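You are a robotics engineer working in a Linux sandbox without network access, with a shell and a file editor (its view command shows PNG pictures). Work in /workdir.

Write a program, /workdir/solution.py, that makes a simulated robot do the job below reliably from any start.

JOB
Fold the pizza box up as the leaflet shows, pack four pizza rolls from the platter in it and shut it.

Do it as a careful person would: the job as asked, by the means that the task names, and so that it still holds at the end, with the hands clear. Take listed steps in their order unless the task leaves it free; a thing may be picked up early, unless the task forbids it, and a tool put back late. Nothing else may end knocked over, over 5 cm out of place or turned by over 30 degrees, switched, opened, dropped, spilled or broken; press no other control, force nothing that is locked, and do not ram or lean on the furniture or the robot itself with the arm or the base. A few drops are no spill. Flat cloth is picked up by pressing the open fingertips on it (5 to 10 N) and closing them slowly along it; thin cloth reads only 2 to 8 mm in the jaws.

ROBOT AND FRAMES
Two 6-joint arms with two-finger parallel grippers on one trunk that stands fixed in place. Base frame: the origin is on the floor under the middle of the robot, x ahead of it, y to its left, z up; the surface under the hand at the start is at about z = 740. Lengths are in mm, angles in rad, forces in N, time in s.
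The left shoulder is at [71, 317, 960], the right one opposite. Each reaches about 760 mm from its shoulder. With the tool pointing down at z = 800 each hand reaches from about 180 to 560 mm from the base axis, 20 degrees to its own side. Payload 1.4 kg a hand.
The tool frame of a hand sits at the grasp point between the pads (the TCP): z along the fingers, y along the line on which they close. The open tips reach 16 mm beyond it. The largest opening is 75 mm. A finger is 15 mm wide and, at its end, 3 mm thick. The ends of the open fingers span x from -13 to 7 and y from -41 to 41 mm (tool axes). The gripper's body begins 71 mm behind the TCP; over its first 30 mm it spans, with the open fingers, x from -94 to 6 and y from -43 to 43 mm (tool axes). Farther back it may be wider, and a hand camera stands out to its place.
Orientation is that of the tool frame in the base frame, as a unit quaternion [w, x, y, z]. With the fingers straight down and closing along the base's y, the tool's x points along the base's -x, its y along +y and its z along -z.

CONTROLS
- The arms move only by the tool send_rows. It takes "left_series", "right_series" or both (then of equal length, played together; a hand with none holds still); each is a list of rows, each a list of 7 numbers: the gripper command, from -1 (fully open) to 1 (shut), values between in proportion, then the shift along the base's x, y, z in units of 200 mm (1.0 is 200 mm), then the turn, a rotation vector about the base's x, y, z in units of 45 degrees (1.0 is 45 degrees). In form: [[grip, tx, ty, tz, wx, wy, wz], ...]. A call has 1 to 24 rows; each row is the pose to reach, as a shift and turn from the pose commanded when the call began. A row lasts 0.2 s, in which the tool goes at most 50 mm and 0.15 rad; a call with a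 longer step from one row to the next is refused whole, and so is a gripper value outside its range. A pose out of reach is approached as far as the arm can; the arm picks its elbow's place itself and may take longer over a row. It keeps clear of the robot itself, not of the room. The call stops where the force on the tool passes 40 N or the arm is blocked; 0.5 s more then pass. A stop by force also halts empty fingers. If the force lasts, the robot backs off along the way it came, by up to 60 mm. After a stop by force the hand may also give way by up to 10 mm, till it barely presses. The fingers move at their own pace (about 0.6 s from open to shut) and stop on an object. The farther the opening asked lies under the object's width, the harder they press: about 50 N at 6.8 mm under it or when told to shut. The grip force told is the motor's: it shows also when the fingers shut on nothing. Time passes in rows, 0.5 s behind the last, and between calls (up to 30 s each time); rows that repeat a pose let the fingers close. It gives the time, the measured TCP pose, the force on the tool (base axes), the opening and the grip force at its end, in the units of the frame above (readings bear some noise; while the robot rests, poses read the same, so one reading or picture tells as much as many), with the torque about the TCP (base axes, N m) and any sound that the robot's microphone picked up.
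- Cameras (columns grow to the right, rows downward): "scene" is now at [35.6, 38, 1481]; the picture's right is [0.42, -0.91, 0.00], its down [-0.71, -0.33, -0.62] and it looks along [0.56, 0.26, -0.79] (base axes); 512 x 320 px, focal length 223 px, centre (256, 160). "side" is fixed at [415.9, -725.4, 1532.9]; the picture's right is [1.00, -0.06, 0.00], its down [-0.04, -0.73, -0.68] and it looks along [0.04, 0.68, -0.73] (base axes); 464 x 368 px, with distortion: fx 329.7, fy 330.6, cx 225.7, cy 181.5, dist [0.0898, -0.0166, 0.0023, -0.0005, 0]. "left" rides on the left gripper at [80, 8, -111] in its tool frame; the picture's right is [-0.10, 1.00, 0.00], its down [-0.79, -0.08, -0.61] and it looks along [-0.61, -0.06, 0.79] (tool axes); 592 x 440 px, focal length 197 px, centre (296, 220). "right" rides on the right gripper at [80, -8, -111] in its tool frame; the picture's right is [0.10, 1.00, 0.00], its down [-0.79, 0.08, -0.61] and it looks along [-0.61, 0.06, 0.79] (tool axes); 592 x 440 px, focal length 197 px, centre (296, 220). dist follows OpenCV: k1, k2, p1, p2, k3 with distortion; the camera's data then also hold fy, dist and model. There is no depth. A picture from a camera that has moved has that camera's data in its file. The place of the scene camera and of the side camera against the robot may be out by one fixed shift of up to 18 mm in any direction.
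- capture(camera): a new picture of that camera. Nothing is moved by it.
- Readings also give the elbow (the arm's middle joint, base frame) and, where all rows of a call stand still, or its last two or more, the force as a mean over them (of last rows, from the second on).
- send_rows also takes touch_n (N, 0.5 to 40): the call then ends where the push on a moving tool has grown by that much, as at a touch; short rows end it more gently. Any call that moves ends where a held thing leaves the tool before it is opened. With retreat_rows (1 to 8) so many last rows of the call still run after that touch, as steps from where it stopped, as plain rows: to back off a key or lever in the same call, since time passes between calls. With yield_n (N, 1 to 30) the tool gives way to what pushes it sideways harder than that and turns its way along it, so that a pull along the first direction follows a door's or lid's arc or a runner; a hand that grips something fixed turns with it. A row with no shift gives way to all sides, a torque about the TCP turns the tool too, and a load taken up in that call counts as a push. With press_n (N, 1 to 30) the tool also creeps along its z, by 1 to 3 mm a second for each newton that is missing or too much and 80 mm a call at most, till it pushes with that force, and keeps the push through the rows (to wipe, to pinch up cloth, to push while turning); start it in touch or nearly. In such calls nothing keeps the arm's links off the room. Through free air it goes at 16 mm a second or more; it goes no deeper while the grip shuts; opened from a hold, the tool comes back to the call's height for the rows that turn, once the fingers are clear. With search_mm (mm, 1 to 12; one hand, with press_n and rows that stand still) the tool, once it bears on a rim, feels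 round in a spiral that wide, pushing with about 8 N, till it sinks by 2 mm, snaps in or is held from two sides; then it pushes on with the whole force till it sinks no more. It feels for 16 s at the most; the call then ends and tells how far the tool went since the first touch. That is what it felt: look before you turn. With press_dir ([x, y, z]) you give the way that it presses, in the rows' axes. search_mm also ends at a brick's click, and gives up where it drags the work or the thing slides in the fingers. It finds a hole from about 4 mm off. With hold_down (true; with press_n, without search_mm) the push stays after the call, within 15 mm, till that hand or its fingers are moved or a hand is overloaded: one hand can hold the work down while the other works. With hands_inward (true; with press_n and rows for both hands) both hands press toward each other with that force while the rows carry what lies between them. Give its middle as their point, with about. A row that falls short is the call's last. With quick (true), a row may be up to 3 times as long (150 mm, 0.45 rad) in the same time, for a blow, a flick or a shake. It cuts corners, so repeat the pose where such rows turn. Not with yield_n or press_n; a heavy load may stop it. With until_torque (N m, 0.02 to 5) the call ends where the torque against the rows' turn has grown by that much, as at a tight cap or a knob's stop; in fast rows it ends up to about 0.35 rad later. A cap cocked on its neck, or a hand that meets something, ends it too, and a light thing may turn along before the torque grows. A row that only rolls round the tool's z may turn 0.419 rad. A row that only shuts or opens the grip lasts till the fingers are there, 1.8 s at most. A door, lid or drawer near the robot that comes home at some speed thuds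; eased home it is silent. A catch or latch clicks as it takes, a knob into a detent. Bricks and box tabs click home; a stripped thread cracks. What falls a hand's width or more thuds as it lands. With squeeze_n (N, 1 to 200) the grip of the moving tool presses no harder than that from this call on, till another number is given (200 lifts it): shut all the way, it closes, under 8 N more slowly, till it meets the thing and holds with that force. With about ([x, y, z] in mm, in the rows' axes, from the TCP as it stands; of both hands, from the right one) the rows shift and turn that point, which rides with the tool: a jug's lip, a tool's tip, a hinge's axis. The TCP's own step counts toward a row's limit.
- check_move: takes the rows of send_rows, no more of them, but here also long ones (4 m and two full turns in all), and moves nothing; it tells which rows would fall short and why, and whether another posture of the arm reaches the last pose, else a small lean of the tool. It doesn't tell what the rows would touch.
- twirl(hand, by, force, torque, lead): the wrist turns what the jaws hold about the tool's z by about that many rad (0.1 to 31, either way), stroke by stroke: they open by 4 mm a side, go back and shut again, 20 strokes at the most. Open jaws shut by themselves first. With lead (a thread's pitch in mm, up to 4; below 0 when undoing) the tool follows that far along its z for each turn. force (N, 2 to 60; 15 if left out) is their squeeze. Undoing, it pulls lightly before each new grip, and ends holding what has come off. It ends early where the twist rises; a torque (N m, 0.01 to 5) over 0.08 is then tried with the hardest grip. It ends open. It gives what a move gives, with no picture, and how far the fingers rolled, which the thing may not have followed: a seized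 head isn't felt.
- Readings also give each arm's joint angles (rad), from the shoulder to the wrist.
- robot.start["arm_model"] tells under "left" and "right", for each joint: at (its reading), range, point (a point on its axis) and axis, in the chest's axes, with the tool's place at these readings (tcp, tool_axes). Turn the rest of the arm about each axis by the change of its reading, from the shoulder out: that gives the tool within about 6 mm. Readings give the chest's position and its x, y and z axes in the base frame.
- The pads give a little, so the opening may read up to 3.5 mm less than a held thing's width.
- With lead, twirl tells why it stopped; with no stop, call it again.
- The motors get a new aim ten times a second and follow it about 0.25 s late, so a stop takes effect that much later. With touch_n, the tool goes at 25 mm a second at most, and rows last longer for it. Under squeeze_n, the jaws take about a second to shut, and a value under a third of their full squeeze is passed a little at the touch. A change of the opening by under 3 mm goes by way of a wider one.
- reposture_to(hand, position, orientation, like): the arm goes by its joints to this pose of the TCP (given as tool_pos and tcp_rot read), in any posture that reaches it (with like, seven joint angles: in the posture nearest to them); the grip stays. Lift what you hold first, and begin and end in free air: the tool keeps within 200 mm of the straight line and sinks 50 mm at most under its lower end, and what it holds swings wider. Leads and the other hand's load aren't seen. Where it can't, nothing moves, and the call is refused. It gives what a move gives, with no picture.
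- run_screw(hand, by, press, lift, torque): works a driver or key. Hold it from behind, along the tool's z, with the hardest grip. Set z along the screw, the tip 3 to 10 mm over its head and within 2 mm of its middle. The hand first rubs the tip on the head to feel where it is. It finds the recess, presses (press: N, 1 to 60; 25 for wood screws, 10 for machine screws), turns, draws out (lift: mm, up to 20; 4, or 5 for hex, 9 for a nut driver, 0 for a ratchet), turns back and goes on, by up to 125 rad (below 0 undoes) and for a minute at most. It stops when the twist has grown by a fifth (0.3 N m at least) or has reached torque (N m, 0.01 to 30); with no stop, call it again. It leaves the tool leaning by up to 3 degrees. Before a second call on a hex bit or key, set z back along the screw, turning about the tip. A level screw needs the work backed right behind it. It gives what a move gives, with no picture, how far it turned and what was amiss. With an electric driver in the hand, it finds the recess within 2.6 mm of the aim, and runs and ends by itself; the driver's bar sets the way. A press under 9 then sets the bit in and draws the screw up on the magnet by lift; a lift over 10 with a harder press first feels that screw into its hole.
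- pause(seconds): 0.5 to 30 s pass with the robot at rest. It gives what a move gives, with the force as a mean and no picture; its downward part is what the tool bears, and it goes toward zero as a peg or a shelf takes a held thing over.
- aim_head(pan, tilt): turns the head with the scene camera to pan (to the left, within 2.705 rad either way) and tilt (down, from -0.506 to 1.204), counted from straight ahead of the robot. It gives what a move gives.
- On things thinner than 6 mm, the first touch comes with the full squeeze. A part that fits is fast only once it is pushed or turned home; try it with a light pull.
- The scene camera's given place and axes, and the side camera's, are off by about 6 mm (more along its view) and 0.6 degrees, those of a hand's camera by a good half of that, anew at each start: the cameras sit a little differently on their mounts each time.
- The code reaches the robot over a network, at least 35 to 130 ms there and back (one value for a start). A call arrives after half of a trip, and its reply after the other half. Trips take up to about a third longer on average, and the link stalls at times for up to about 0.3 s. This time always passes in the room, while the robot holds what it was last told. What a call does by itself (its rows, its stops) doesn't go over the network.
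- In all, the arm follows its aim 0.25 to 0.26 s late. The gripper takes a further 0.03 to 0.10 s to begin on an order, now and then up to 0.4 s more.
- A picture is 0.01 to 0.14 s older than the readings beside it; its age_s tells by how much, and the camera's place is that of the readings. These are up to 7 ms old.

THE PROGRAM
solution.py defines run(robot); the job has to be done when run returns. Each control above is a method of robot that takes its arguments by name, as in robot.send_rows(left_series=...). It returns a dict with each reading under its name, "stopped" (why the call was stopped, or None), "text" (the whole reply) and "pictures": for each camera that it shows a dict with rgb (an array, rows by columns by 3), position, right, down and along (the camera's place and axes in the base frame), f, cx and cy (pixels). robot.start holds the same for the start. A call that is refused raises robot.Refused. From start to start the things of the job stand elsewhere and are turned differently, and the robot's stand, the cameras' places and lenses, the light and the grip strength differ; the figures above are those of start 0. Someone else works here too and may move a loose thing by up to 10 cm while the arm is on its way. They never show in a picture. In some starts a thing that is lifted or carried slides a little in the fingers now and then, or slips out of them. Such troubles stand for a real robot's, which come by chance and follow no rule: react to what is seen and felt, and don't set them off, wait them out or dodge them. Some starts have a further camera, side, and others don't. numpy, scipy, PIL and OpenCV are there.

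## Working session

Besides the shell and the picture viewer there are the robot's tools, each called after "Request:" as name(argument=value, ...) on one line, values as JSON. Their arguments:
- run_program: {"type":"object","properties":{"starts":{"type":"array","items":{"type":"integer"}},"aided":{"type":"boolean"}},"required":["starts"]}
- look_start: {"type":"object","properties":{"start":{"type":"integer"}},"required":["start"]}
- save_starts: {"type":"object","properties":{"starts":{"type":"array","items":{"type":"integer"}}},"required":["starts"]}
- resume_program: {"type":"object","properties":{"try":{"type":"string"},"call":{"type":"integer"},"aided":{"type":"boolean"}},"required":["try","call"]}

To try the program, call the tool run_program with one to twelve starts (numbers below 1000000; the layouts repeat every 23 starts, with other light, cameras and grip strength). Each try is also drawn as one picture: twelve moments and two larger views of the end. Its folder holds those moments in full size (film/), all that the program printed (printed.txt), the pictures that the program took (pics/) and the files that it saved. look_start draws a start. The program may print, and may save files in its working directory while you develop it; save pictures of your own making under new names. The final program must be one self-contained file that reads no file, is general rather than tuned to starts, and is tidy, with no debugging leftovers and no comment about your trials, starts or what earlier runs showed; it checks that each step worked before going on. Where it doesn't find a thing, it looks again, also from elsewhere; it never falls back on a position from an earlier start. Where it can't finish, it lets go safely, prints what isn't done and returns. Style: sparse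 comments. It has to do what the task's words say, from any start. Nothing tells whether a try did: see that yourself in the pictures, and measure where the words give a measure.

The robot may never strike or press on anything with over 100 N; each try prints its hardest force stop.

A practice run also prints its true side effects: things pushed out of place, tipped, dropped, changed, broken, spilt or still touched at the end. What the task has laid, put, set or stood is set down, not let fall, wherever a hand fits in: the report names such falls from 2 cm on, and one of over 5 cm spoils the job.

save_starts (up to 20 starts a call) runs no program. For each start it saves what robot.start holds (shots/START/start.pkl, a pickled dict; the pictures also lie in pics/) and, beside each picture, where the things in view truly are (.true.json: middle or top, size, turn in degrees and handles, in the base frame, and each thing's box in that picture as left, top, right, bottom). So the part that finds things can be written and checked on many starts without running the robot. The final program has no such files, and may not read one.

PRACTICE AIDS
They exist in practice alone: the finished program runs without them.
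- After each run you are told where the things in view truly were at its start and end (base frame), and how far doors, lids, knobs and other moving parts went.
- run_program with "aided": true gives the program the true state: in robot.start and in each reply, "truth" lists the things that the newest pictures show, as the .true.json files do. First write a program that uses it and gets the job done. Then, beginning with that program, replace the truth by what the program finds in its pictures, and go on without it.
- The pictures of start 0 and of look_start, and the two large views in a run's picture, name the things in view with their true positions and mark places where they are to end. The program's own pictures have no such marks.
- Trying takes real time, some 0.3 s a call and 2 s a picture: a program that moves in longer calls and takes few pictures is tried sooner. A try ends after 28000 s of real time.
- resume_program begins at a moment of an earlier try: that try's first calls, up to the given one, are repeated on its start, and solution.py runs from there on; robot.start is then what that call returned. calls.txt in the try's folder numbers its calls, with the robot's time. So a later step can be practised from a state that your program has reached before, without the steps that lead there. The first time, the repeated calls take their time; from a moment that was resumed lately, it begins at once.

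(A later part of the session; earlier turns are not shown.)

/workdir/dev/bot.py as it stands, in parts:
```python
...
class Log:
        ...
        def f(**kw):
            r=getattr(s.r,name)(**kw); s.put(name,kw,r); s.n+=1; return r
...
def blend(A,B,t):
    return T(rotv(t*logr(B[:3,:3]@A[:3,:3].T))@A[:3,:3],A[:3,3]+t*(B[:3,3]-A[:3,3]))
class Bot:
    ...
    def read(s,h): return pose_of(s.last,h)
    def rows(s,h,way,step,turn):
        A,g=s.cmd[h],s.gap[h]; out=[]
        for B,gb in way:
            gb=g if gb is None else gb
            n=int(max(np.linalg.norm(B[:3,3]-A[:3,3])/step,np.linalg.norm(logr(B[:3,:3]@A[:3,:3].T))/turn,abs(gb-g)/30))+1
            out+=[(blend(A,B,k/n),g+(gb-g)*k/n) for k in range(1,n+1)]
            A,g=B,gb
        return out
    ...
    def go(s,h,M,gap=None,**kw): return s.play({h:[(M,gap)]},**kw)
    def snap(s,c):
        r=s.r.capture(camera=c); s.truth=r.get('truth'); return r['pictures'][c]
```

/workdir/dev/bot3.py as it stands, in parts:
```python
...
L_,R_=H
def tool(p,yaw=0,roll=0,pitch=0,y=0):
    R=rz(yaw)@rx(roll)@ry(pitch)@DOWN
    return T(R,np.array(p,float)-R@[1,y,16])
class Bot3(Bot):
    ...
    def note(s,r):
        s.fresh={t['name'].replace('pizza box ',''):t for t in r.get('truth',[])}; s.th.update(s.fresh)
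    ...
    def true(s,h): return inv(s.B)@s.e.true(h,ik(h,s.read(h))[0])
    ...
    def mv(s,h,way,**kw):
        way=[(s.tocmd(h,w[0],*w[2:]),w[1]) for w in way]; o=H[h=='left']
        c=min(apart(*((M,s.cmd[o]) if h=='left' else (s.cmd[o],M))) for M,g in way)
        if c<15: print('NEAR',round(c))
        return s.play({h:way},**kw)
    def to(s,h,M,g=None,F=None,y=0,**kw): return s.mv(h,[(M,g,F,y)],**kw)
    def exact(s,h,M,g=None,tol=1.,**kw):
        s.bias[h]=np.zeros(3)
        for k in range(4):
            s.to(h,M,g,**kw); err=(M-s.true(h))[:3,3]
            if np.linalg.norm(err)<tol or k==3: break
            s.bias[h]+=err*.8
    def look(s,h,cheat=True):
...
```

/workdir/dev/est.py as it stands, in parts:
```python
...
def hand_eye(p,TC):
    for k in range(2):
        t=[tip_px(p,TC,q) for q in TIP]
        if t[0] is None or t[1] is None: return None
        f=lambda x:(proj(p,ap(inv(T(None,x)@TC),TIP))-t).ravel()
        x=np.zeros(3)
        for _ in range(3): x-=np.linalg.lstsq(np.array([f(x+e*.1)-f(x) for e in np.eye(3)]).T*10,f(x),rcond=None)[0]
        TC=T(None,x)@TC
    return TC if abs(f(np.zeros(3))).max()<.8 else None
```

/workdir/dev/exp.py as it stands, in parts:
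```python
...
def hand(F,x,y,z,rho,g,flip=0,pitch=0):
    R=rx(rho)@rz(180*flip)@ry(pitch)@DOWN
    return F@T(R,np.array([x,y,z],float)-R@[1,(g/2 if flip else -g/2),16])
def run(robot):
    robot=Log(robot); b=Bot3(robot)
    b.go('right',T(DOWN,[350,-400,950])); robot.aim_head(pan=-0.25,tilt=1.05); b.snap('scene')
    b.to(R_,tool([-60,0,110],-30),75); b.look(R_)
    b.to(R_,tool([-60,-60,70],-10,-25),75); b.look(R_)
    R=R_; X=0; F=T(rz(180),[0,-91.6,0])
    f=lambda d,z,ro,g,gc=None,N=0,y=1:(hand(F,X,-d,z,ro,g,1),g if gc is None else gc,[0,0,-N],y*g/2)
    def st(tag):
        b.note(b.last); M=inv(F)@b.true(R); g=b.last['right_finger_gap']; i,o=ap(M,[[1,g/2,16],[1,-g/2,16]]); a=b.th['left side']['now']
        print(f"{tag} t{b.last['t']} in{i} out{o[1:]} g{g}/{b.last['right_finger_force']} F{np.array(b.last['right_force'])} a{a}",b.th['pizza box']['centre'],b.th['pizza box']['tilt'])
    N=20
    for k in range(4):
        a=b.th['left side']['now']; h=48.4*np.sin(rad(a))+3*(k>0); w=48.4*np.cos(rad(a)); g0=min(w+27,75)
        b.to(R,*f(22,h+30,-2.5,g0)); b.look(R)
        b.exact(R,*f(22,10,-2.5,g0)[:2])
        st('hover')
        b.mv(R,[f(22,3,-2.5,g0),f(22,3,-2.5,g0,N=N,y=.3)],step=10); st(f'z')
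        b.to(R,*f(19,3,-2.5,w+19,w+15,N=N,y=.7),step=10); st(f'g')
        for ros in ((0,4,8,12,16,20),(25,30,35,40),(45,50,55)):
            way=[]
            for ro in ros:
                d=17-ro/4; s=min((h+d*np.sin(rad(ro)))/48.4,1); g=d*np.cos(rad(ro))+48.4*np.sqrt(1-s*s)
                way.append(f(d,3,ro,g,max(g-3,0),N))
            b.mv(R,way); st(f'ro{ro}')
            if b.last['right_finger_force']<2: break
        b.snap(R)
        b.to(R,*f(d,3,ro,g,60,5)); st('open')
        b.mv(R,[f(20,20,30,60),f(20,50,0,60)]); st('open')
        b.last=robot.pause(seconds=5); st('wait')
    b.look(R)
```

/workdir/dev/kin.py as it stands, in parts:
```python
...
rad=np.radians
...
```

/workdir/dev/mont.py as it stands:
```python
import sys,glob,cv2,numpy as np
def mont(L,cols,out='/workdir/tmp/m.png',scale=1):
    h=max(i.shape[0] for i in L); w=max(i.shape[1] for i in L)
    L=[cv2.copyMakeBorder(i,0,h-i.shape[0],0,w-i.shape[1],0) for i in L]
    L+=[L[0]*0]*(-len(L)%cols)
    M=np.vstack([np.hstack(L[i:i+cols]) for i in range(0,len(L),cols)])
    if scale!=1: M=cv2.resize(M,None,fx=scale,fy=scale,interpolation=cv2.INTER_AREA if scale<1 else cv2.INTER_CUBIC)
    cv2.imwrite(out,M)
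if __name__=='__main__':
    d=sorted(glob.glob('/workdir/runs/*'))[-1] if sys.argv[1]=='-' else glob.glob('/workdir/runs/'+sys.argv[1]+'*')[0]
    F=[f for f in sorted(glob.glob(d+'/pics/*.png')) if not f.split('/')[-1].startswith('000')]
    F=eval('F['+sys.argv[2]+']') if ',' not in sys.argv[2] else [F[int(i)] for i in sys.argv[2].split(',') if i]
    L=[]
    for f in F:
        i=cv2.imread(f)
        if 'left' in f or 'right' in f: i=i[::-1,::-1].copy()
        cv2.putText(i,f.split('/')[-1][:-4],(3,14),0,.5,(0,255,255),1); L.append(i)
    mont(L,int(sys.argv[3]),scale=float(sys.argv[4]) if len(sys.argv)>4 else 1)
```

View /workdir/tmp/m.png

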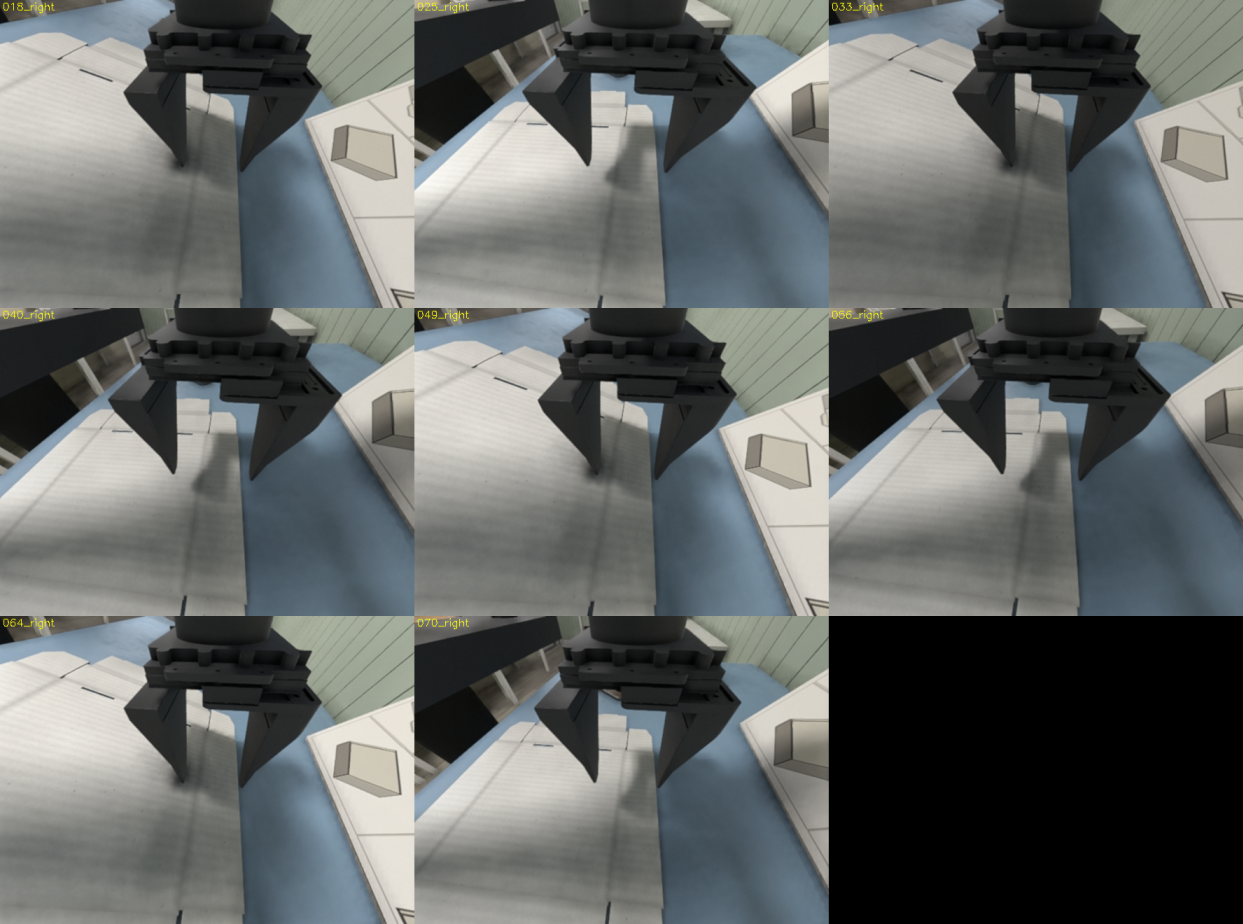

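```bash
cd /workdir; python3 - <<'E'
s=open('dev/bot.py').read()
s=s.replace("out+=[(blend(A,B,k/n),g+(gb-g)*k/n) for k in range(1,n+1)]","out+=[(blend(A,B,k/n),gb) for k in range(1,n+1)]").replace(",abs(gb-g)/30))+1","))+1")
open('dev/bot.py','w').write(s)
s=open('dev/exp.py').read()
i=s.index("        for ros in"); j=s.index("        b.snap(R)\n        b.to(R,*f(d,3,ro,g,60,5))")
s=s[:i]+"""        gc=b.gap[R]
        for ros in ((0,),(3,),(6,),(10,),(15,),(20,),(25,),(30,),(35,),(40,),(45,),(50,),(55,)) if k!=1 else ((4,8,12,16,20),(25,30,35,40),(45,50,55)):
            way=[]
            for ro in ros:
                d=17-ro/4; s=min((h+d*np.sin(rad(ro)))/48.4,1); g=d*np.cos(rad(ro))+48.4*np.sqrt(1-s*s)
                if g-1<gc-1.6: gc-=3.2
                way.append(f(d,3,ro,g,max(gc,0),N))
            b.mv(R,way); st(f'ro{ro} {gc:.1f}')
            if b.last['right_finger_force']<2: break
"""+s[j:]
s=s.replace("range(4)","range(3)")
open('dev/exp.py','w').write(s)
E
```

```text
(no output)
```

Request:
run_program(starts=[12], aided=true)

```text
start 12: the program ran to its end; ended at 65 s after 49 calls; force stops 0; side effects: none; picture: runs/015_start12/film.png
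truly, at the start (base frame, mm): pizza box middle [390.0, -195.0, 741.0], turned -178.0 degrees; pizza roll middle [379.0, 193.0, 754.0], turned -41.0 degrees; pizza box inside top [390.0, -197.0, 743.0], turned -178.0 degrees; pizza roll middle [506.0, 207.0, 754.0], turned -161.0 degrees; pizza roll middle [441.0, 264.0, 754.0], turned 119.0 degrees; pizza roll middle [444.0, 136.0, 754.0], turned 39.0 degrees; pizza box right front ear middle [270.0, -76.0, 741.0], turned to -0.0 degrees (shut 90.0, open 0.0); pizza box wall top middle [385.0, -47.0, 741.0], turned to -0.0 degrees (shut 90.0, open 0.0); pizza box front wall middle [386.0, -74.0, 741.0], turned to -0.0 degrees (shut 90.0, open 0.0); pizza box inner wall middle [384.0, -20.0, 741.0], turned to 0.0 degrees (shut 90.0, open 0.0); pizza box right side middle [274.0, -199.0, 741.0], turned to 0.0 degrees (shut 90.0, open 0.0); platter middle [443.0, 200.0, 745.0], turned -41.0 degrees; pizza box left front ear middle [501.0, -69.0, 741.0], turned to -0.0 degrees (shut 90.0, open 0.0); pizza box right back ear middle [278.0, -319.0, 741.0], turned to 0.0 degrees (shut 90.0, open 0.0); pizza box left side middle [505.0, -192.0, 741.0], turned to 0.0 degrees (shut 90.0, open 0.0); pizza box back wall middle [394.0, -316.0, 741.0], turned to -0.0 degrees (shut 90.0, open 0.0)
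truly, at the end (base frame, mm): pizza box middle [392.0, -195.0, 741.0], turned -178.0 degrees; pizza roll middle [379.0, 193.0, 754.0], turned -41.0 degrees; pizza box inside top [392.0, -197.0, 743.0], turned -178.0 degrees; pizza roll middle [506.0, 207.0, 754.0], turned -161.0 degrees; pizza roll middle [441.0, 264.0, 754.0], turned 119.0 degrees; pizza roll middle [444.0, 136.0, 754.0], turned 39.0 degrees; pizza box left side middle [507.0, -191.0, 742.0], turned to 0.1 degrees (shut 90.0, open 0.0); pizza box left front ear middle [503.0, -69.0, 742.0], turned to 0.2 degrees (shut 90.0, open 0.0); pizza box left back ear middle [511.0, -311.0, 742.0], turned to 0.1 degrees (shut 90.0, open 0.0); pizza box front wall middle [387.0, -75.0, 742.0], turned to 0.5 degrees (shut 90.0, open 0.0); pizza box back wall middle [396.0, -316.0, 742.0], turned to 0.0 degrees (shut 90.0, open 0.0); pizza box wall top middle [386.0, -47.0, 742.0], turned to -0.0 degrees (shut 90.0, open 0.0); pizza box inner wall middle [385.0, -20.0, 742.0], turned to -0.0 degrees (shut 90.0, open 0.0); pizza box right side middle [276.0, -199.0, 742.0], turned to 0.0 degrees (shut 90.0, open 0.0); pizza box left lid wing middle [506.0, -431.0, 742.0], turned to 0.0 degrees (shut 90.0, open 0.0); pizza box right front ear middle [272.0, -77.0, 742.0], turned to 0.1 degrees (shut 90.0, open 0.0)
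truly, parts that move: pizza box right front ear turns from 90 (shut) to 0 (open) degrees: -0 at the start, -0 to 0.2 on the way, 0.1 at the end; pizza box wall top turns from 90 (shut) to 0 (open) degrees: -0 at the start, -0 to -0 on the way, -0 at the end; pizza box front wall turns from 90 (shut) to 0 (open) degrees: -0 at the start, -0 to 0.7 on the way, 0.5 at the end; pizza box inner wall turns from 90 (shut) to 0 (open) degrees: 0 at the start, 0 to 0 on the way, -0 at the end; pizza box right side turns from 90 (shut) to 0 (open) degrees: 0 at the start, 0 to 0 on the way, 0 at the end; pizza box left front ear turns from 90 (shut) to 0 (open) degrees: -0 at the start, -0 to 0.2 on the way, 0.2 at the end; pizza box right back ear turns from 90 (shut) to 0 (open) degrees: 0 at the start, 0 to 0 on the way, 0 at the end; pizza box left side turns from 90 (shut) to 0 (open) degrees: 0 at the start, 0 to 7.8 on the way, 0.1 at the end
```

```bash
cd /workdir; cat $(ls -d runs/* | tail -1)/out.txt
```

```text
look 1 right (306, 0.95, 3.0) [ 2.7 -5.8  2.1]
look 2 right (250, 0.96, 2.1) [-1.2  1.1  1.1]
look 3 right (229, 0.99, 1.8) [-2.2 -2.2  0.1]
hover t12.4 in[ -0.2 -21.7   9.3] out[53.2  6.4] g75.0/0.2 F[3.9 0.7 0.1] a0.0 [390.0, -195.0, 741.0] 0
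z t14.7 in[ -1.1 -21.6   2.3] out[53.3 -0.7] g75.0/0.1 F[ 1.8  0.1 20. ] a0.1 [390.0, -195.0, 741.0] 0
g t15.5 in[  0.4 -16.1   2.1] out[48.2 -0.1] g64.3/7.2 F[-4.1 -1.6 20.2] a1.1 [390.0, -195.0, 741.0] 0
ro0 63.4 t16.3 in[ -0.7 -16.    2.5] out[48.3  2.9] g64.3/7.1 F[ 2.   0.4 19.8] a3.9 [390.0, -195.0, 741.0] 0
ro3 63.4 t17.1 in[ -0.6 -16.4   2.6] out[47.5  5.9] g64.0/6.0 F[ 2.5  0.7 20.3] a7.8 [390.0, -195.0, 741.0] 0
ro6 63.4 t18.0 in[ -0.3 -16.6   2.8] out[45.9  9. ] g62.8/0.0 F[ 1.5  0.5 19.9] a0.1 [390.0, -195.0, 741.0] 0
open t19.1 in[  0.6 -15.2   4.9] out[44.3 11.1] g59.8/0.0 F[ 2.  -0.1  4.8] a0.1 [390.0, -195.0, 741.0] 0
open t21.5 in[ -1.3 -21.6  49.1] out[38.2 49.2] g59.8/0.1 F[-8.  -2.7  0.9] a0.1 [390.0, -195.0, 741.0] 0
wait t27.1 in[ -1.  -21.1  49.3] out[38.7 49.6] g59.8/0.1 F[-2.9 -0.7  0.7] a0.1 [390.0, -195.0, 741.0] 0
look 4 right (227, 0.99, 2.9) [ 1.   0.6 -0.1]
hover t31.2 in[ -0.1 -21.3   9.3] out[53.4  6.5] g74.8/0.0 F[-0.6 -0.1  1.2] a0.1 [390.0, -195.0, 741.0] 0
z t33.4 in[ -1.  -22.1   1.9] out[52.6 -1.2] g74.7/0.0 F[ 2.1  2.2 22.3] a0.1 [390.0, -195.0, 741.0] 0
g t34.7 in[ -1.4 -17.    1.9] out[48.6 -0.6] g65.7/9.7 F[ 0.8  1.1 21.7] a0.6 [391.0, -195.0, 741.0] 0
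ro20 57.0 t36.4 in[ -0.1 -15.8   2.8] out[37.9 21.1] g56.7/0.0 F[ 0.1  0.4 22.7] a0.1 [390.0, -195.0, 741.0] 0
open t37.5 in[ -0.7 -14.    4.8] out[41.9 25. ] g59.5/0.1 F[0.4 1.5 8.7] a0.1 [390.0, -195.0, 741.0] 0
open t39.5 in[ -0.1 -20.1  48.5] out[39.4 48.7] g59.5/0.0 F[-3.1 -0.1  1.5] a0.1 [390.0, -195.0, 741.0] 0
wait t45.1 in[ -0.2 -19.9  48.7] out[39.6 49. ] g59.5/0.1 F[-1.9 -0.4 -0.2] a0.1 [390.0, -195.0, 741.0] 0
look 5 right (222, 0.97, 5.2) [ 0.2  0.8 -0.4]
hover t50.0 in[ -0.1 -21.4  10.3] out[53.   7.4] g74.5/0.1 F[-1.6  0.3  0. ] a0.1 [390.0, -195.0, 741.0] 0
z t52.2 in[ -0.9 -22.5   1.7] out[52.  -1.5] g74.5/0.0 F[ 2.8  0.5 21.3] a0.1 [390.0, -195.0, 741.0] 0
g t53.5 in[ -0.8 -17.3   1.6] out[47.9 -1. ] g65.2/8.9 F[-1.4  0.7 20.1] a0.6 [391.0, -195.0, 741.0] 0
ro0 63.4 t54.4 in[ -1.  -17.1   1.9] out[48.1  1.9] g65.2/8.9 F[-0.7 -0.7 20.1] a3.6 [391.0, -195.0, 741.0] 0
ro3 63.4 t55.2 in[ -1.2 -17.5   2.2] out[47.6  5.3] g65.1/8.1 F[ 2.2 -0.1 20. ] a7.3 [391.0, -195.0, 741.0] 0
ro6 63.4 t56.0 in[ -0.8 -17.6   2. ] out[45.6  8. ] g63.4/0.0 F[ 1.7  0.8 20.7] a0.1 [391.0, -195.0, 741.0] 0
open t57.1 in[ -0.1 -16.1   4.2] out[44.  10.2] g60.4/0.1 F[-5.6 -1.6  7.4] a0.1 [392.0, -195.0, 741.0] 0
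open t59.5 in[  1.  -21.5  51.2] out[38.9 51.5] g60.4/0.0 F[-9.8 -2.5  0.4] a0.1 [392.0, -195.0, 741.0] 0
wait t65.1 in[  0.4 -20.6  50.9] out[39.8 51.2] g60.4/0.1 F[-2.1  0.6  0.6] a0.1 [392.0, -195.0, 741.0] 0
look 6 right (228, 0.99, 0.1) [-0.  -0.2  0.5]
```

```bash
cd /workdir; python3 - <<'E'
s=open('dev/exp.py').read()
s=s.replace("N=0,y=1:(hand(F,X,-d,z,ro,g,1),g if gc is None else gc,[0,0,-N],y*g/2)","N=0,y=1,S=0:(hand(F,X,-d,z,ro,g,1),g if gc is None else gc,F[:3,:3]@[0,-S,-N],y*g/2)")
s=s.replace("N=20","N=24").replace("w+15,N=N,y=.7)","w+14,N=N,y=.5,S=6)").replace("max(gc,0),N))","max(gc,0),N,S=6))").replace("d=17-ro/4","d=16-ro/5")
open('dev/exp.py','w').write(s)
E
```

```text
(no output)
```

Request:
run_program(starts=[12], aided=true)

```text
start 12: the program ran to its end; ended at 77 s after 56 calls; force stops 0; side effects: none; picture: runs/016_start12/film.png
truly, at the start (base frame, mm): pizza box middle [390.0, -195.0, 741.0], turned -178.0 degrees; pizza roll middle [379.0, 193.0, 754.0], turned -41.0 degrees; pizza box inside top [390.0, -197.0, 743.0], turned -178.0 degrees; pizza roll middle [506.0, 207.0, 754.0], turned -161.0 degrees; pizza roll middle [441.0, 264.0, 754.0], turned 119.0 degrees; pizza roll middle [444.0, 136.0, 754.0], turned 39.0 degrees; pizza box right front ear middle [270.0, -76.0, 741.0], turned to -0.0 degrees (shut 90.0, open 0.0); pizza box wall top middle [385.0, -47.0, 741.0], turned to -0.0 degrees (shut 90.0, open 0.0); pizza box front wall middle [386.0, -74.0, 741.0], turned to -0.0 degrees (shut 90.0, open 0.0); pizza box inner wall middle [384.0, -20.0, 741.0], turned to 0.0 degrees (shut 90.0, open 0.0); pizza box right side middle [274.0, -199.0, 741.0], turned to 0.0 degrees (shut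 90.0, open 0.0); platter middle [443.0, 200.0, 745.0], turned -41.0 degrees; pizza box left front ear middle [501.0, -69.0, 741.0], turned to -0.0 degrees (shut 90.0, open 0.0); pizza box right back ear middle [278.0, -319.0, 741.0], turned to 0.0 degrees (shut 90.0, open 0.0); pizza box left side middle [505.0, -192.0, 741.0], turned to 0.0 degrees (shut 90.0, open 0.0); pizza box back wall middle [394.0, -316.0, 741.0], turned to -0.0 degrees (shut 90.0, open 0.0)
truly, at the end (base frame, mm): pizza box middle [379.0, -197.0, 741.0], turned -177.0 degrees; pizza roll middle [379.0, 193.0, 754.0], turned -41.0 degrees; pizza box inside top [379.0, -199.0, 743.0], turned -177.0 degrees; pizza roll middle [506.0, 207.0, 754.0], turned -161.0 degrees; pizza roll middle [441.0, 264.0, 754.0], turned 119.0 degrees; pizza roll middle [444.0, 136.0, 754.0], turned 39.0 degrees; pizza box left side middle [494.0, -191.0, 747.0], turned to 11.9 degrees (shut 90.0, open 0.0); pizza box left front ear middle [487.0, -68.0, 747.0], turned to 0.5 degrees (shut 90.0, open 0.0); pizza box left back ear middle [500.0, -311.0, 747.0], turned to 0.1 degrees (shut 90.0, open 0.0); pizza box front wall middle [372.0, -77.0, 742.0], turned to 0.3 degrees (shut 90.0, open 0.0); pizza box back wall middle [386.0, -318.0, 742.0], turned to 0.0 degrees (shut 90.0, open 0.0); pizza box wall top middle [370.0, -49.0, 742.0], turned to -0.1 degrees (shut 90.0, open 0.0); pizza box inner wall middle [369.0, -22.0, 742.0], turned to -0.1 degrees (shut 90.0, open 0.0); pizza box right side middle [263.0, -204.0, 742.0], turned to 0.1 degrees (shut 90.0, open 0.0); pizza box left lid wing middle [498.0, -430.0, 742.0], turned to 0.0 degrees (shut 90.0, open 0.0); pizza box right front ear middle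 [257.0, -82.0, 742.0], turned to 0.1 degrees (shut 90.0, open 0.0)
truly, parts that move: pizza box right front ear turns from 90 (shut) to 0 (open) degrees: -0 at the start, -0 to 0.2 on the way, 0.1 at the end; pizza box wall top turns from 90 (shut) to 0 (open) degrees: -0 at the start, -0.1 to -0 on the way, -0.1 at the end; pizza box front wall turns from 90 (shut) to 0 (open) degrees: -0 at the start, -0 to 1 on the way, 0.3 at the end; pizza box inner wall turns from 90 (shut) to 0 (open) degrees: 0 at the start, -0.1 to 0 on the way, -0.1 at the end; pizza box right side turns from 90 (shut) to 0 (open) degrees: 0 at the start, 0 to 0.1 on the way, 0.1 at the end; pizza box left front ear turns from 90 (shut) to 0 (open) degrees: -0 at the start, -0 to 0.6 on the way, 0.5 at the end; pizza box right back ear turns from 90 (shut) to 0 (open) degrees: 0 at the start, 0 to 0.3 on the way, 0.3 at the end; pizza box left side turns from 90 (shut) to 0 (open) degrees: 0 at the start, 0 to 31.5 on the way, 11.9 at the end
```

```bash
cd /workdir; cat $(ls -d runs/* | tail -1)/out.txt
```

```text
look 1 right (304, 0.96, 3.0) [ 2.8 -5.8  1.9]
look 2 right (254, 0.97, 1.5) [-2.1  1.   0.9]
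look 3 right (225, 0.99, 2.2) [-1.7 -2.5  0.1]
hover t12.9 in[ -0.  -22.5   9. ] out[52.5  6.2] g75.0/0.1 F[0.7 0.4 0.6] a0.0 [390.0, -195.0, 741.0] 0
z t15.4 in[  0.2 -23.4   1.7] out[51.5 -1.2] g75.0/0.1 F[ 4.8  0.8 24.2] a0.1 [390.0, -195.0, 741.0] 0
g t17.2 in[  0.1 -22.7   0.7] out[41.8 -2.6] g64.6/14.0 F[ 9.8  0.2 23.6] a1.1 [389.0, -195.0, 741.0] 0
ro0 62.4 t18.0 in[  0.  -22.    0.8] out[42.6 -0.2] g64.6/13.9 F[ 6.3  0.1 23.2] a3.8 [389.0, -195.0, 741.0] 0
ro3 62.4 t18.8 in[  0.5 -22.9   0.8] out[41.6  2.7] g64.5/12.9 F[ 9.3  0.  24.4] a7.6 [389.0, -195.0, 741.0] 0
ro6 62.4 t19.6 in[  0.9 -23.8   0.9] out[40.2  6.1] g64.2/11.5 F[ 8.4 -0.1 24.1] a12.0 [389.0, -195.0, 741.0] 0
ro10 62.4 t20.4 in[  1.6 -24.5   0.9] out[38.6  9.8] g63.8/10.2 F[ 7.9  0.7 25.2] a16.8 [389.0, -195.0, 741.0] 0
ro15 59.2 t21.8 in[  1.9 -22.9   0.6] out[33.4 13.5] g57.8/0.0 F[ 5.5 -0.1 25.9] a1.8 [388.0, -195.0, 741.0] 0
open t23.6 in[ -0.9 -13.4   5.1] out[44.  20.9] g59.5/0.1 F[-1.5 -0.7  6. ] a1.8 [388.0, -195.0, 741.0] 0
open t25.9 in[ -1.  -22.8  48.3] out[37.  48.4] g59.8/0.1 F[-9.2 -3.   1.5] a1.8 [388.0, -195.0, 741.0] 0
wait t31.4 in[ -1.3 -22.3  48.5] out[37.5 48.6] g59.8/0.1 F[-2.   0.3 -0.8] a1.8 [388.0, -195.0, 741.0] 0
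look 4 right (225, 0.97, 2.9) [1.1 1.  0. ]
hover t36.3 in[ -0.2 -21.4   9.7] out[53.4  6.8] g74.8/0.1 F[ 0.  -0.6  0.5] a1.8 [388.0, -195.0, 741.0] 0
z t38.7 in[ -2.2 -22.5   1.4] out[52.2 -1.7] g74.7/0.0 F[ 0.9  0.2 25.8] a1.8 [388.0, -196.0, 741.0] 0
g t40.4 in[ -1.2 -22.9   0.9] out[42.4 -2.7] g65.4/14.2 F[ 9.3  1.1 24.7] a2.0 [389.0, -195.0, 741.0] 0
ro20 59.2 t42.1 in[  1.6 -24.   -1.2] out[31.4 16.1] g58.0/0.2 F[ 6.6  1.  25.7] a5.0 [387.0, -195.0, 741.0] 0
open t43.6 in[ -0.7 -15.4   5.1] out[40.2 25.3] g59.2/0.0 F[-1.6  0.2  7.8] a5.0 [387.0, -195.0, 741.0] 0
open t45.6 in[  0.6 -20.7  49. ] out[38.5 49.1] g59.2/0.0 F[-7.7 -2.2  0.1] a5.0 [387.0, -195.0, 741.0] 0
wait t51.2 in[  0.7 -20.2  49.3] out[39.  49.5] g59.2/0.0 F[-2.7 -0.8  0.9] a5.0 [387.0, -195.0, 741.0] 0
look 5 right (208, 0.96, 0.7) [-0.4  0.1 -0.1]
hover t56.1 in[  0.2 -22.4   8.7] out[52.6  5.8] g75.0/0.0 F[-3.1 -0.6  1.8] a5.0 [387.0, -195.0, 741.0] 0
z t58.5 in[ -0.5 -21.8   1.3] out[53.  -1.6] g74.8/0.1 F[ 3.   0.6 24.1] a5.0 [387.0, -195.0, 741.0] 0
g t60.1 in[ -0.5 -22.6   0.7] out[41.3 -3.2] g64.0/11.3 F[ 4.1  0.2 23.9] a5.3 [387.0, -195.0, 741.0] 0
ro0 62.2 t61.0 in[ -0.6 -21.5   0.5] out[42.3 -0.6] g63.8/10.3 F[ 7.6  0.  24.7] a8.6 [387.0, -195.0, 741.0] 0
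ro3 62.2 t61.8 in[ -0.1 -22.5   0.8] out[41.1  2.5] g63.6/9.4 F[ 7.7  1.6 24.4] a12.2 [387.0, -195.0, 741.0] 0
ro6 62.2 t62.6 in[  0.5 -23.6   0.8] out[39.6  5.7] g63.4/7.3 F[ 6.9  1.3 25.4] a16.5 [387.0, -196.0, 741.0] 0
ro10 59.0 t64.0 in[  0.8 -24.2   0.9] out[37.9  9.9] g62.7/17.8 F[ 5.9  0.  25.5] a21.8 [387.0, -196.0, 741.0] 0
ro15 59.0 t64.8 in[  1.5 -25.    0.5] out[35.4 14.3] g61.9/13.3 F[ 7.2  1.  26.2] a28.5 [387.0, -196.0, 741.0] 0
ro20 55.8 t66.1 in[  1.9 -24.4  -1.5] out[29.6 15. ] g56.5/3.1 F[ 6.5  0.3 25.2] a31.5 [384.0, -196.0, 741.0] 0
   > 68.0 ['stopped in row 1 (right hand): the arm was blocked (hand on something outside); the commanded pose is now the measured one']
ro25 55.8 t68.0 in[ 1.9 -9.4  7.7] out[40.6 31.6] g55.4/0.1 F[0.9 1.2 1.4] a11.9 [385.0, -196.0, 741.0] 0
open t69.5 in[  1.5 -15.6   4.5] out[38.9 29.1] g59.8/0.2 F[-2.9 -1.  11.7] a11.9 [384.0, -196.0, 741.0] 0
open t71.5 in[  0.9 -37.5  38.6] out[22.7 34.6] g60.3/0.0 F[-7.9 -2.   1.1] a11.9 [379.0, -197.0, 741.0] 0
wait t77.1 in[  0.6 -36.9  38.8] out[23.2 34.9] g60.3/0.1 F[-2.4 -0.7  0.7] a11.9 [379.0, -197.0, 741.0] 0
look 6 right (195, 0.98, 0.2) [ 0.4  0.  -0.3]
```

```bash
cd /workdir; python3 - <<'E'
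s=open('dev/exp.py').read()
i=s.index("    N=24")
s=s[:i]+"""    N=24
    for k in range(4):
        a=b.th['left side']['now']; h=48.4*np.sin(rad(a))+3*(k>0); w=48.4*np.cos(rad(a)); d=12; g0=min(w+d+7,75)
        b.to(R,*f(d,h+30,-2.5,g0)); b.look(R)
        b.exact(R,*f(d,10,-2.5,g0)[:2])
        st('hover')
        b.mv(R,[f(d,3,-2.5,g0),f(d,3,-2.5,g0,N=N,y=.3)],step=20); st(f'z')
        b.to(R,*f(d,3,-2.5,w+d,w+d-8,N=N,y=.5,S=4),step=10,squeeze_n=14); st(f'g')
        for ro in range(5,56,10):
            g=b.last['right_finger_gap']
            b.to(R,*f(d,3,ro,g,0,N,S=4),turn=.05); st(f'ro{ro}')
            if b.last['right_finger_force']<2 or (b.last['right_finger_gap']<g-10 and k==0): break
        b.snap(R); g=b.last['right_finger_gap']
        b.to(R,*f(d,3,ro,g,0,5)); st('light')
        b.to(R,*f(d,3,ro,70,70,5),squeeze_n=200); st('open')
        b.mv(R,[f(20,20,20,70),f(20,50,0,70)]); st('open')
        b.last=robot.pause(seconds=5); st('wait')
    b.look(R)
"""
open('dev/exp.py','w').write(s)
E
```

```text
(no output)
```

Request:
run_program(starts=[12], aided=true)

```text
start 12: the program ran to its end; ended at 91 s after 67 calls; force stops 0; side effects: none; picture: runs/017_start12/film.png
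truly, at the start (base frame, mm): pizza box middle [390.0, -195.0, 741.0], turned -178.0 degrees; pizza roll middle [379.0, 193.0, 754.0], turned -41.0 degrees; pizza box inside top [390.0, -197.0, 743.0], turned -178.0 degrees; pizza roll middle [506.0, 207.0, 754.0], turned -161.0 degrees; pizza roll middle [441.0, 264.0, 754.0], turned 119.0 degrees; pizza roll middle [444.0, 136.0, 754.0], turned 39.0 degrees; pizza box right front ear middle [270.0, -76.0, 741.0], turned to -0.0 degrees (shut 90.0, open 0.0); pizza box wall top middle [385.0, -47.0, 741.0], turned to -0.0 degrees (shut 90.0, open 0.0); pizza box front wall middle [386.0, -74.0, 741.0], turned to -0.0 degrees (shut 90.0, open 0.0); pizza box inner wall middle [384.0, -20.0, 741.0], turned to 0.0 degrees (shut 90.0, open 0.0); pizza box right side middle [274.0, -199.0, 741.0], turned to 0.0 degrees (shut 90.0, open 0.0); platter middle [443.0, 200.0, 745.0], turned -41.0 degrees; pizza box left front ear middle [501.0, -69.0, 741.0], turned to -0.0 degrees (shut 90.0, open 0.0); pizza box right back ear middle [278.0, -319.0, 741.0], turned to 0.0 degrees (shut 90.0, open 0.0); pizza box left side middle [505.0, -192.0, 741.0], turned to 0.0 degrees (shut 90.0, open 0.0); pizza box back wall middle [394.0, -316.0, 741.0], turned to -0.0 degrees (shut 90.0, open 0.0)
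truly, at the end (base frame, mm): pizza box middle [387.0, -192.0, 741.0], turned -178.0 degrees; pizza roll middle [379.0, 193.0, 754.0], turned -41.0 degrees; pizza box inside top [387.0, -194.0, 743.0], turned -178.0 degrees; pizza roll middle [506.0, 207.0, 754.0], turned -161.0 degrees; pizza roll middle [441.0, 264.0, 754.0], turned 119.0 degrees; pizza roll middle [444.0, 136.0, 754.0], turned 39.0 degrees; pizza box left side middle [503.0, -187.0, 745.0], turned to 9.1 degrees (shut 90.0, open 0.0); pizza box left front ear middle [497.0, -65.0, 745.0], turned to 0.2 degrees (shut 90.0, open 0.0); pizza box left back ear middle [507.0, -307.0, 745.0], turned to 0.3 degrees (shut 90.0, open 0.0); pizza box front wall middle [382.0, -72.0, 742.0], turned to 0.1 degrees (shut 90.0, open 0.0); pizza box back wall middle [392.0, -313.0, 742.0], turned to 0.0 degrees (shut 90.0, open 0.0); pizza box wall top middle [381.0, -44.0, 742.0], turned to -0.0 degrees (shut 90.0, open 0.0); pizza box inner wall middle [380.0, -17.0, 742.0], turned to -0.0 degrees (shut 90.0, open 0.0); pizza box right side middle [272.0, -197.0, 742.0], turned to 0.0 degrees (shut 90.0, open 0.0); pizza box right front ear middle [267.0, -75.0, 742.0], turned to 0.2 degrees (shut 90.0, open 0.0); pizza box right back ear middle [277.0, -317.0, 742.0], turned to 0.0 degrees (shut 90.0, open 0.0)
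truly, parts that move: pizza box right front ear turns from 90 (shut) to 0 (open) degrees: -0 at the start, -0 to 0.2 on the way, 0.2 at the end; pizza box wall top turns from 90 (shut) to 0 (open) degrees: -0 at the start, -0 to -0 on the way, -0 at the end; pizza box front wall turns from 90 (shut) to 0 (open) degrees: -0 at the start, -0 to 0.6 on the way, 0.1 at the end; pizza box inner wall turns from 90 (shut) to 0 (open) degrees: 0 at the start, 0 to 0 on the way, -0 at the end; pizza box right side turns from 90 (shut) to 0 (open) degrees: 0 at the start, 0 to 0 on the way, 0 at the end; pizza box left front ear turns from 90 (shut) to 0 (open) degrees: -0 at the start, -0 to 0.2 on the way, 0.2 at the end; pizza box right back ear turns from 90 (shut) to 0 (open) degrees: 0 at the start, 0 to 0 on the way, 0 at the end; pizza box left side turns from 90 (shut) to 0 (open) degrees: 0 at the start, 0 to 23.6 on the way, 9.1 at the end
```

```bash
cd /workdir; cat $(ls -d runs/* | tail -1)/out.txt; python3 dev/mont.py - 4: 3 .7
```

```text
look 1 right (306, 0.95, 3.0) [ 2.7 -5.8  2.1]
look 2 right (254, 0.96, 2.2) [-1.9  1.3  0.3]
look 3 right (227, 0.98, 1.3) [-1.2 -2.4  0.3]
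hover t11.7 in[ -0.1 -11.2   9.8] out[55.7  7.1] g67.0/0.1 F[-2.  -0.6  0.1] a0.0 [390.0, -195.0, 741.0] 0
z t13.3 in[ -1.7 -11.4   1.5] out[55.5 -1. ] g66.9/0.2 F[ 3.6 -0.1 24.7] a0.1 [390.0, -195.0, 741.0] 0
g t14.7 in[ -0.5 -13.9   0.5] out[44.3 -2.8] g58.2/11.5 F[ 3.1 -0.4 22.9] a0.3 [390.0, -195.0, 741.0] 0
ro5 t15.7 in[  0.3 -14.7   0.6] out[43.1  5. ] g57.9/9.5 F[ 5.9  0.5 24.6] a9.9 [390.0, -195.0, 741.0] 0
ro15 t17.3 in[  1.8 -17.4   0.7] out[38. 14.] g57.0/12.2 F[ 3.9  0.1 24.6] a22.0 [390.0, -195.0, 741.0] 0
   > 19.3 ['stopped in row 2 (right hand): the arm was blocked (hand on something outside); the commanded pose is now the measured one']
ro25 t19.3 in[ 3.  -2.6  6.8] out[31.8 23.3] g38.2/0.1 F[-2.7 -2.2  2.2] a11.2 [390.0, -195.0, 741.0] 0
light t20.4 in[-0.4 -2.   5.2] out[15.3 13.3] g19.1/0.1 F[ 3.6 -0.3  1.2] a11.2 [391.0, -195.0, 741.0] 0
open t21.7 in[-1.6 -4.7  5. ] out[57.5 36.2] g69.6/0.1 F[ 0.9 -0.5  4.6] a11.2 [390.0, -195.0, 741.0] 0
open t23.2 in[ -2.2 -30.7  44.7] out[39.3 42.6] g70.0/0.0 F[-7.4 -2.6  0.8] a11.2 [388.0, -195.0, 742.0] 0
wait t28.8 in[ -2.2 -30.2  44.9] out[39.8 42.8] g70.0/0.1 F[-1.6 -0.6 -1. ] a11.2 [388.0, -195.0, 742.0] 0
look 4 right (195, 0.98, 0.4) [ 0.1  0.4 -0.2]
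hover t32.8 in[ -0.5 -11.7  10.1] out[54.1  5.4] g66.0/0.1 F[-2.8 -1.3  0.5] a10.3 [386.0, -195.0, 741.0] 0
z t34.4 in[ -1.5 -11.5   3.1] out[53.7 -1.9] g65.4/0.1 F[-7.1 -0.9 24.4] a10.3 [386.0, -195.0, 741.0] 0
g t36.4 in[-1.5 -5.9  0.3] out[47.5 -3.3] g53.5/5.8 F[ 3.1  1.1 24.1] a10.3 [387.0, -195.0, 741.0] 0
ro5 t38.0 in[-1.3 -7.4  0.6] out[39.2  2.8] g46.6/15.3 F[ 3.9  0.8 24. ] a11.6 [386.0, -195.0, 741.0] 0
ro15 t39.0 in[-0.1 -9.3  0.1] out[35.9 10.4] g46.4/13.6 F[ 5.5  1.7 25.3] a22.2 [386.0, -195.0, 741.0] 0
   > 40.5 ['stopped in row 2 (right hand): the arm was blocked (hand on something outside); the commanded pose is now the measured one']
ro25 t40.5 in[1.6 2.9 6.2] out[40.5 23.6] g41.5/0.0 F[-2.9 -1.5  2.2] a11.0 [386.0, -195.0, 741.0] 0
light t41.5 in[0.5 3.6 5.7] out[26.6 16.2] g25.3/0.0 F[5.3 1.7 3.2] a11.0 [387.0, -195.0, 741.0] 0
open t42.8 in[-0.6 -2.7  5. ] out[60.6 34.4] g69.8/0.0 F[-0.1 -0.8  4.7] a11.0 [386.0, -195.0, 741.0] 0
open t44.2 in[  0.5 -23.5  47.8] out[46.4 44.4] g70.0/0.1 F[-6.  -2.1 -0.6] a11.0 [384.0, -195.0, 741.0] 0
wait t49.8 in[  0.4 -23.   47.8] out[47.  44.7] g70.0/0.1 F[-1.8 -1.2 -0.2] a11.0 [384.0, -195.0, 741.0] 0
look 5 right (191, 0.98, 1.6) [ 1.8  0.5 -0.3]
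hover t54.7 in[ -1.  -11.5  12. ] out[54.4  6.6] g66.1/0.0 F[-3.5 -1.1 -0.1] a9.9 [382.0, -196.0, 742.0] 0
z t56.3 in[ -1.9 -11.8   3.3] out[53.5 -2.2] g65.5/0.1 F[-5.6 -1.3 24.3] a9.9 [382.0, -196.0, 742.0] 0
g t57.8 in[-1.2 -3.5  0.2] out[49.3 -3.4] g52.9/2.7 F[ 5.6  1.  23.9] a9.9 [384.0, -196.0, 741.0] 0
ro5 t58.9 in[-0.5 -4.7  0.5] out[41.  3.] g45.8/11.7 F[ 7.4  0.6 22.8] a13.2 [385.0, -196.0, 741.0] 0
ro15 t59.9 in[ 0.7 -6.3 -0.1] out[37.9 10.2] g45.4/10.7 F[ 7.  -0.7 24.4] a23.6 [385.0, -196.0, 741.0] 0
   > 61.4 ['stopped in row 2 (right hand): the arm was blocked (hand on something outside); the commanded pose is now the measured one']
ro25 t61.4 in[2.  9.1 9. ] out[46.6 27.2] g41.7/0.1 F[ 0.9  1.  -0.1] a12.0 [385.0, -197.0, 741.0] 0
light t62.8 in[-1.5  0.4  4.9] out[18.  12.4] g19.1/0.1 F[4.4 1.1 1.9] a12.0 [383.0, -197.0, 741.0] 0
open t64.2 in[-4.  -7.1  4.6] out[56.5 32.9] g69.6/0.0 F[-0.1 -0.4  5.4] a12.0 [376.0, -197.0, 741.0] 0
open t65.6 in[ -1.3 -26.4  49. ] out[43.3 45. ] g69.8/0.2 F[-1.6 -0.2  1.1] a12.0 [373.0, -197.0, 741.0] 0
wait t71.2 in[ -2.  -24.9  49.3] out[44.8 45.4] g69.8/0.1 F[-1.6  0.   0.9] a12.0 [373.0, -197.0, 741.0] 0
look 6 right (189, 0.97, 0.7) [ 0.2 -0.4  0. ]
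hover t75.8 in[-1.7 -9.2 11.1] out[57.3  4.3] g66.8/0.0 F[-2.7 -1.6  0.6] a10.5 [371.0, -199.0, 741.0] 0
z t77.4 in[-2.8 -8.7  5.1] out[57.1 -1.7] g66.1/0.1 F[-7.2 -2.4 25.3] a10.5 [371.0, -199.0, 741.0] 0
g t78.9 in[-1.5 -2.6  1.6] out[53.  -3.4] g55.9/0.1 F[-0.2 -0.8 24.5] a9.0 [371.0, -198.0, 741.0] 0
ro5 t80.3 in[-1.   0.3  0.1] out[34.9  0.8] g34.6/0.0 F[ 1.1 -1.5 23.9] a4.2 [373.0, -197.0, 747.0] 4
light t82.0 in[-2.2 11.5  4.5] out[16.1  4.7] g4.6/0.1 F[-1.1 -1.3  5.4] a4.3 [375.0, -197.0, 743.0] 1
open t83.4 in[ -3.2 -12.    4.1] out[57.6  5.4] g69.6/0.0 F[1.  1.7 4.8] a1.6 [387.0, -192.0, 741.0] 0
open t85.2 in[ -3.8 -18.9  49.8] out[50.8 45.6] g69.8/0.0 F[-6.  -2.   0.8] a9.1 [387.0, -192.0, 741.0] 0
wait t90.8 in[ -3.9 -18.3  49.9] out[51.4 46. ] g69.8/0.1 F[-2.  -0.6 -0.1] a9.1 [387.0, -192.0, 741.0] 0
look 7 right (217, 0.99, 1.6) [-1.5  0.6 -0.1]
```

View /workdir/tmp/m.png

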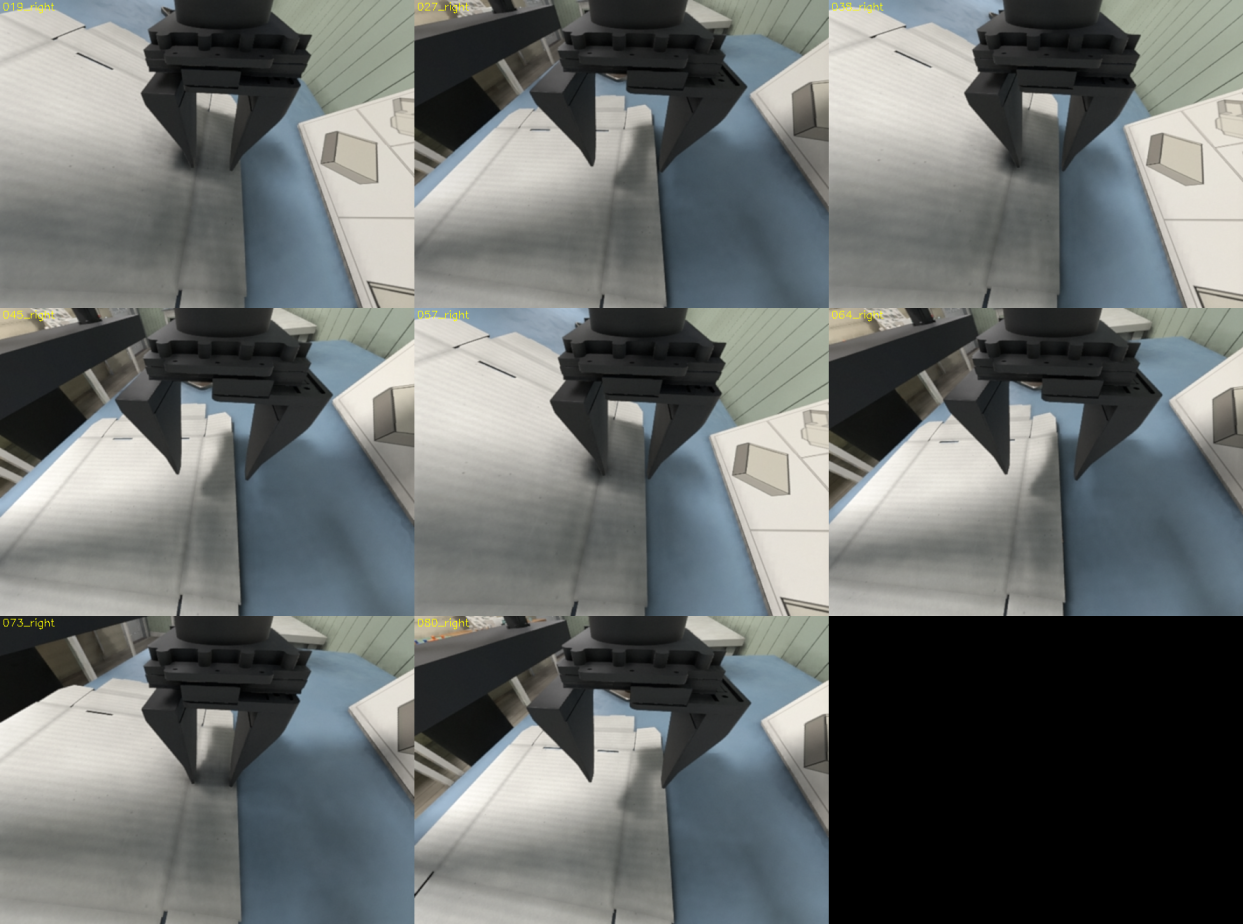

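```bash
cd /workdir; cat > dev/exp.py <<'E'
from bot3 import *
def hand(F,x,y,z,rho,g,flip=0,pitch=0):
    R=rx(rho)@rz(180*flip)@ry(pitch)@DOWN
    return F@T(R,np.array([x,y,z],float)-R@[1,(g/2 if flip else -g/2),16])
def run(robot):
    robot=Log(robot); b=Bot3(robot)
    b.go('right',T(DOWN,[350,-400,950])); robot.aim_head(pan=-0.25,tilt=1.05); b.snap('scene')
    b.to(R_,tool([-90,60,110],-30,-10),75); b.look(R_)
    b.to(R_,tool([-120,60,70],-10,-25),75); b.look(R_)
    R=R_; X=-30; F=T(None,[0,91.6,0]); name='right side'
    f=lambda d,z,ro,g,gc=None,N=0,y=1,S=0:(hand(F,X,-d,z,ro,g,0),g if gc is None else gc,F[:3,:3]@[0,-S,-N],-y*g/2)
    def st(tag):
        b.note(b.last); M=inv(F)@b.true(R); g=b.last['right_finger_gap']; i,o=ap(M,[[1,-g/2,16],[1,g/2,16]]); a=b.th[name]['now']
        print(f"{tag} t{b.last['t']} in{i} out{o[1:]} g{g}/{b.last['right_finger_force']} F{np.array(b.last['right_force'])} off{np.linalg.norm((b.cmd[R]-b.read(R))[:3,3]):.0f} a{a}",b.th['pizza box']['centre'],b.th['pizza box']['tilt'])
    N=22; d=14; w=48.4; g0=70
    b.to(R,*f(d,30,-2.5,g0)); b.look(R)
    b.exact(R,*f(d,10,-2.5,g0)[:2])
    b.mv(R,[f(d,3,-2.5,g0),f(d,3,-2.5,g0,N=N,y=.3)],step=20); st(f'z')
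    b.to(R,*f(d,3,-2.5,w+d,w+d-6,N=N,y=.5,S=4),step=10,squeeze_n=14); st(f'g')
    for ro in (5,12,18):
        g=b.last['right_finger_gap']
        b.to(R,*f(d,3,ro,g,45,N,S=4),turn=.05); st(f'ro{ro}')
    b.to(R,*f(d,3,ro,g,70,5),squeeze_n=200); st('open')
    b.mv(R,[f(20,20,15,70),f(0,40,0,70)]); st('open'); b.look(R)
    # lower finger under the edge
    low=lambda y,z,ro,g,gc=None:(hand(F,X,y,z,ro,-g,0),g if gc is None else gc)
    b.mv(R,[low(62,25,-55,16)]); b.look(R); b.exact(R,*low(56,6,-55,16)); b.look(R); b.exact(R,*low(54,4.5,-55,16));st('pre')
    b.to(R,*low(38,4.5,-55,16),step=8); st('in'); b.snap(R)
    b.to(R,*low(37,8,-55,3,0),step=8); st('shut')
    arc=lambda a,r,ro=None:(hand(F,X,r*np.cos(rad(a)),1.5+r*np.sin(rad(a)),a-90 if ro is None else ro,0,0),0)
    b.to(R,*arc(35,38),step=8); st('a35'); b.snap(R)
    for a0,a in ((35,60),(60,90),(90,105)):
        b.mv(R,[arc(x,38) for x in np.linspace(a0,a,6)[1:]]); st(f'a{a}')
        b.to(R,arc(a,38)[0],70); st('open'); b.last=robot.pause(seconds=3); st('wait')
        s=b.th[name]['now']
        b.to(R,arc(s,30)[0],60); b.to(R,arc(s,30)[0],0); st('regrip')
        b.mv(R,[arc(x,30) for x in np.linspace(s,a,6)[1:]]); st(f'a{a}')
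        b.last=robot.pause(seconds=5); st('held')
        b.mv(R,[arc(x,30) for x in np.linspace(a,s,6)[1:]]);b.to(R,arc(s,30)[0],60); st('open')
        b.snap(R)
        b.to(R,arc(s,38)[0],60); b.to(R,arc(s,38)[0],0);b.mv(R,[arc(x,38) for x in np.linspace(s,a,6)[1:]])
E
```

```text
(no output)
```

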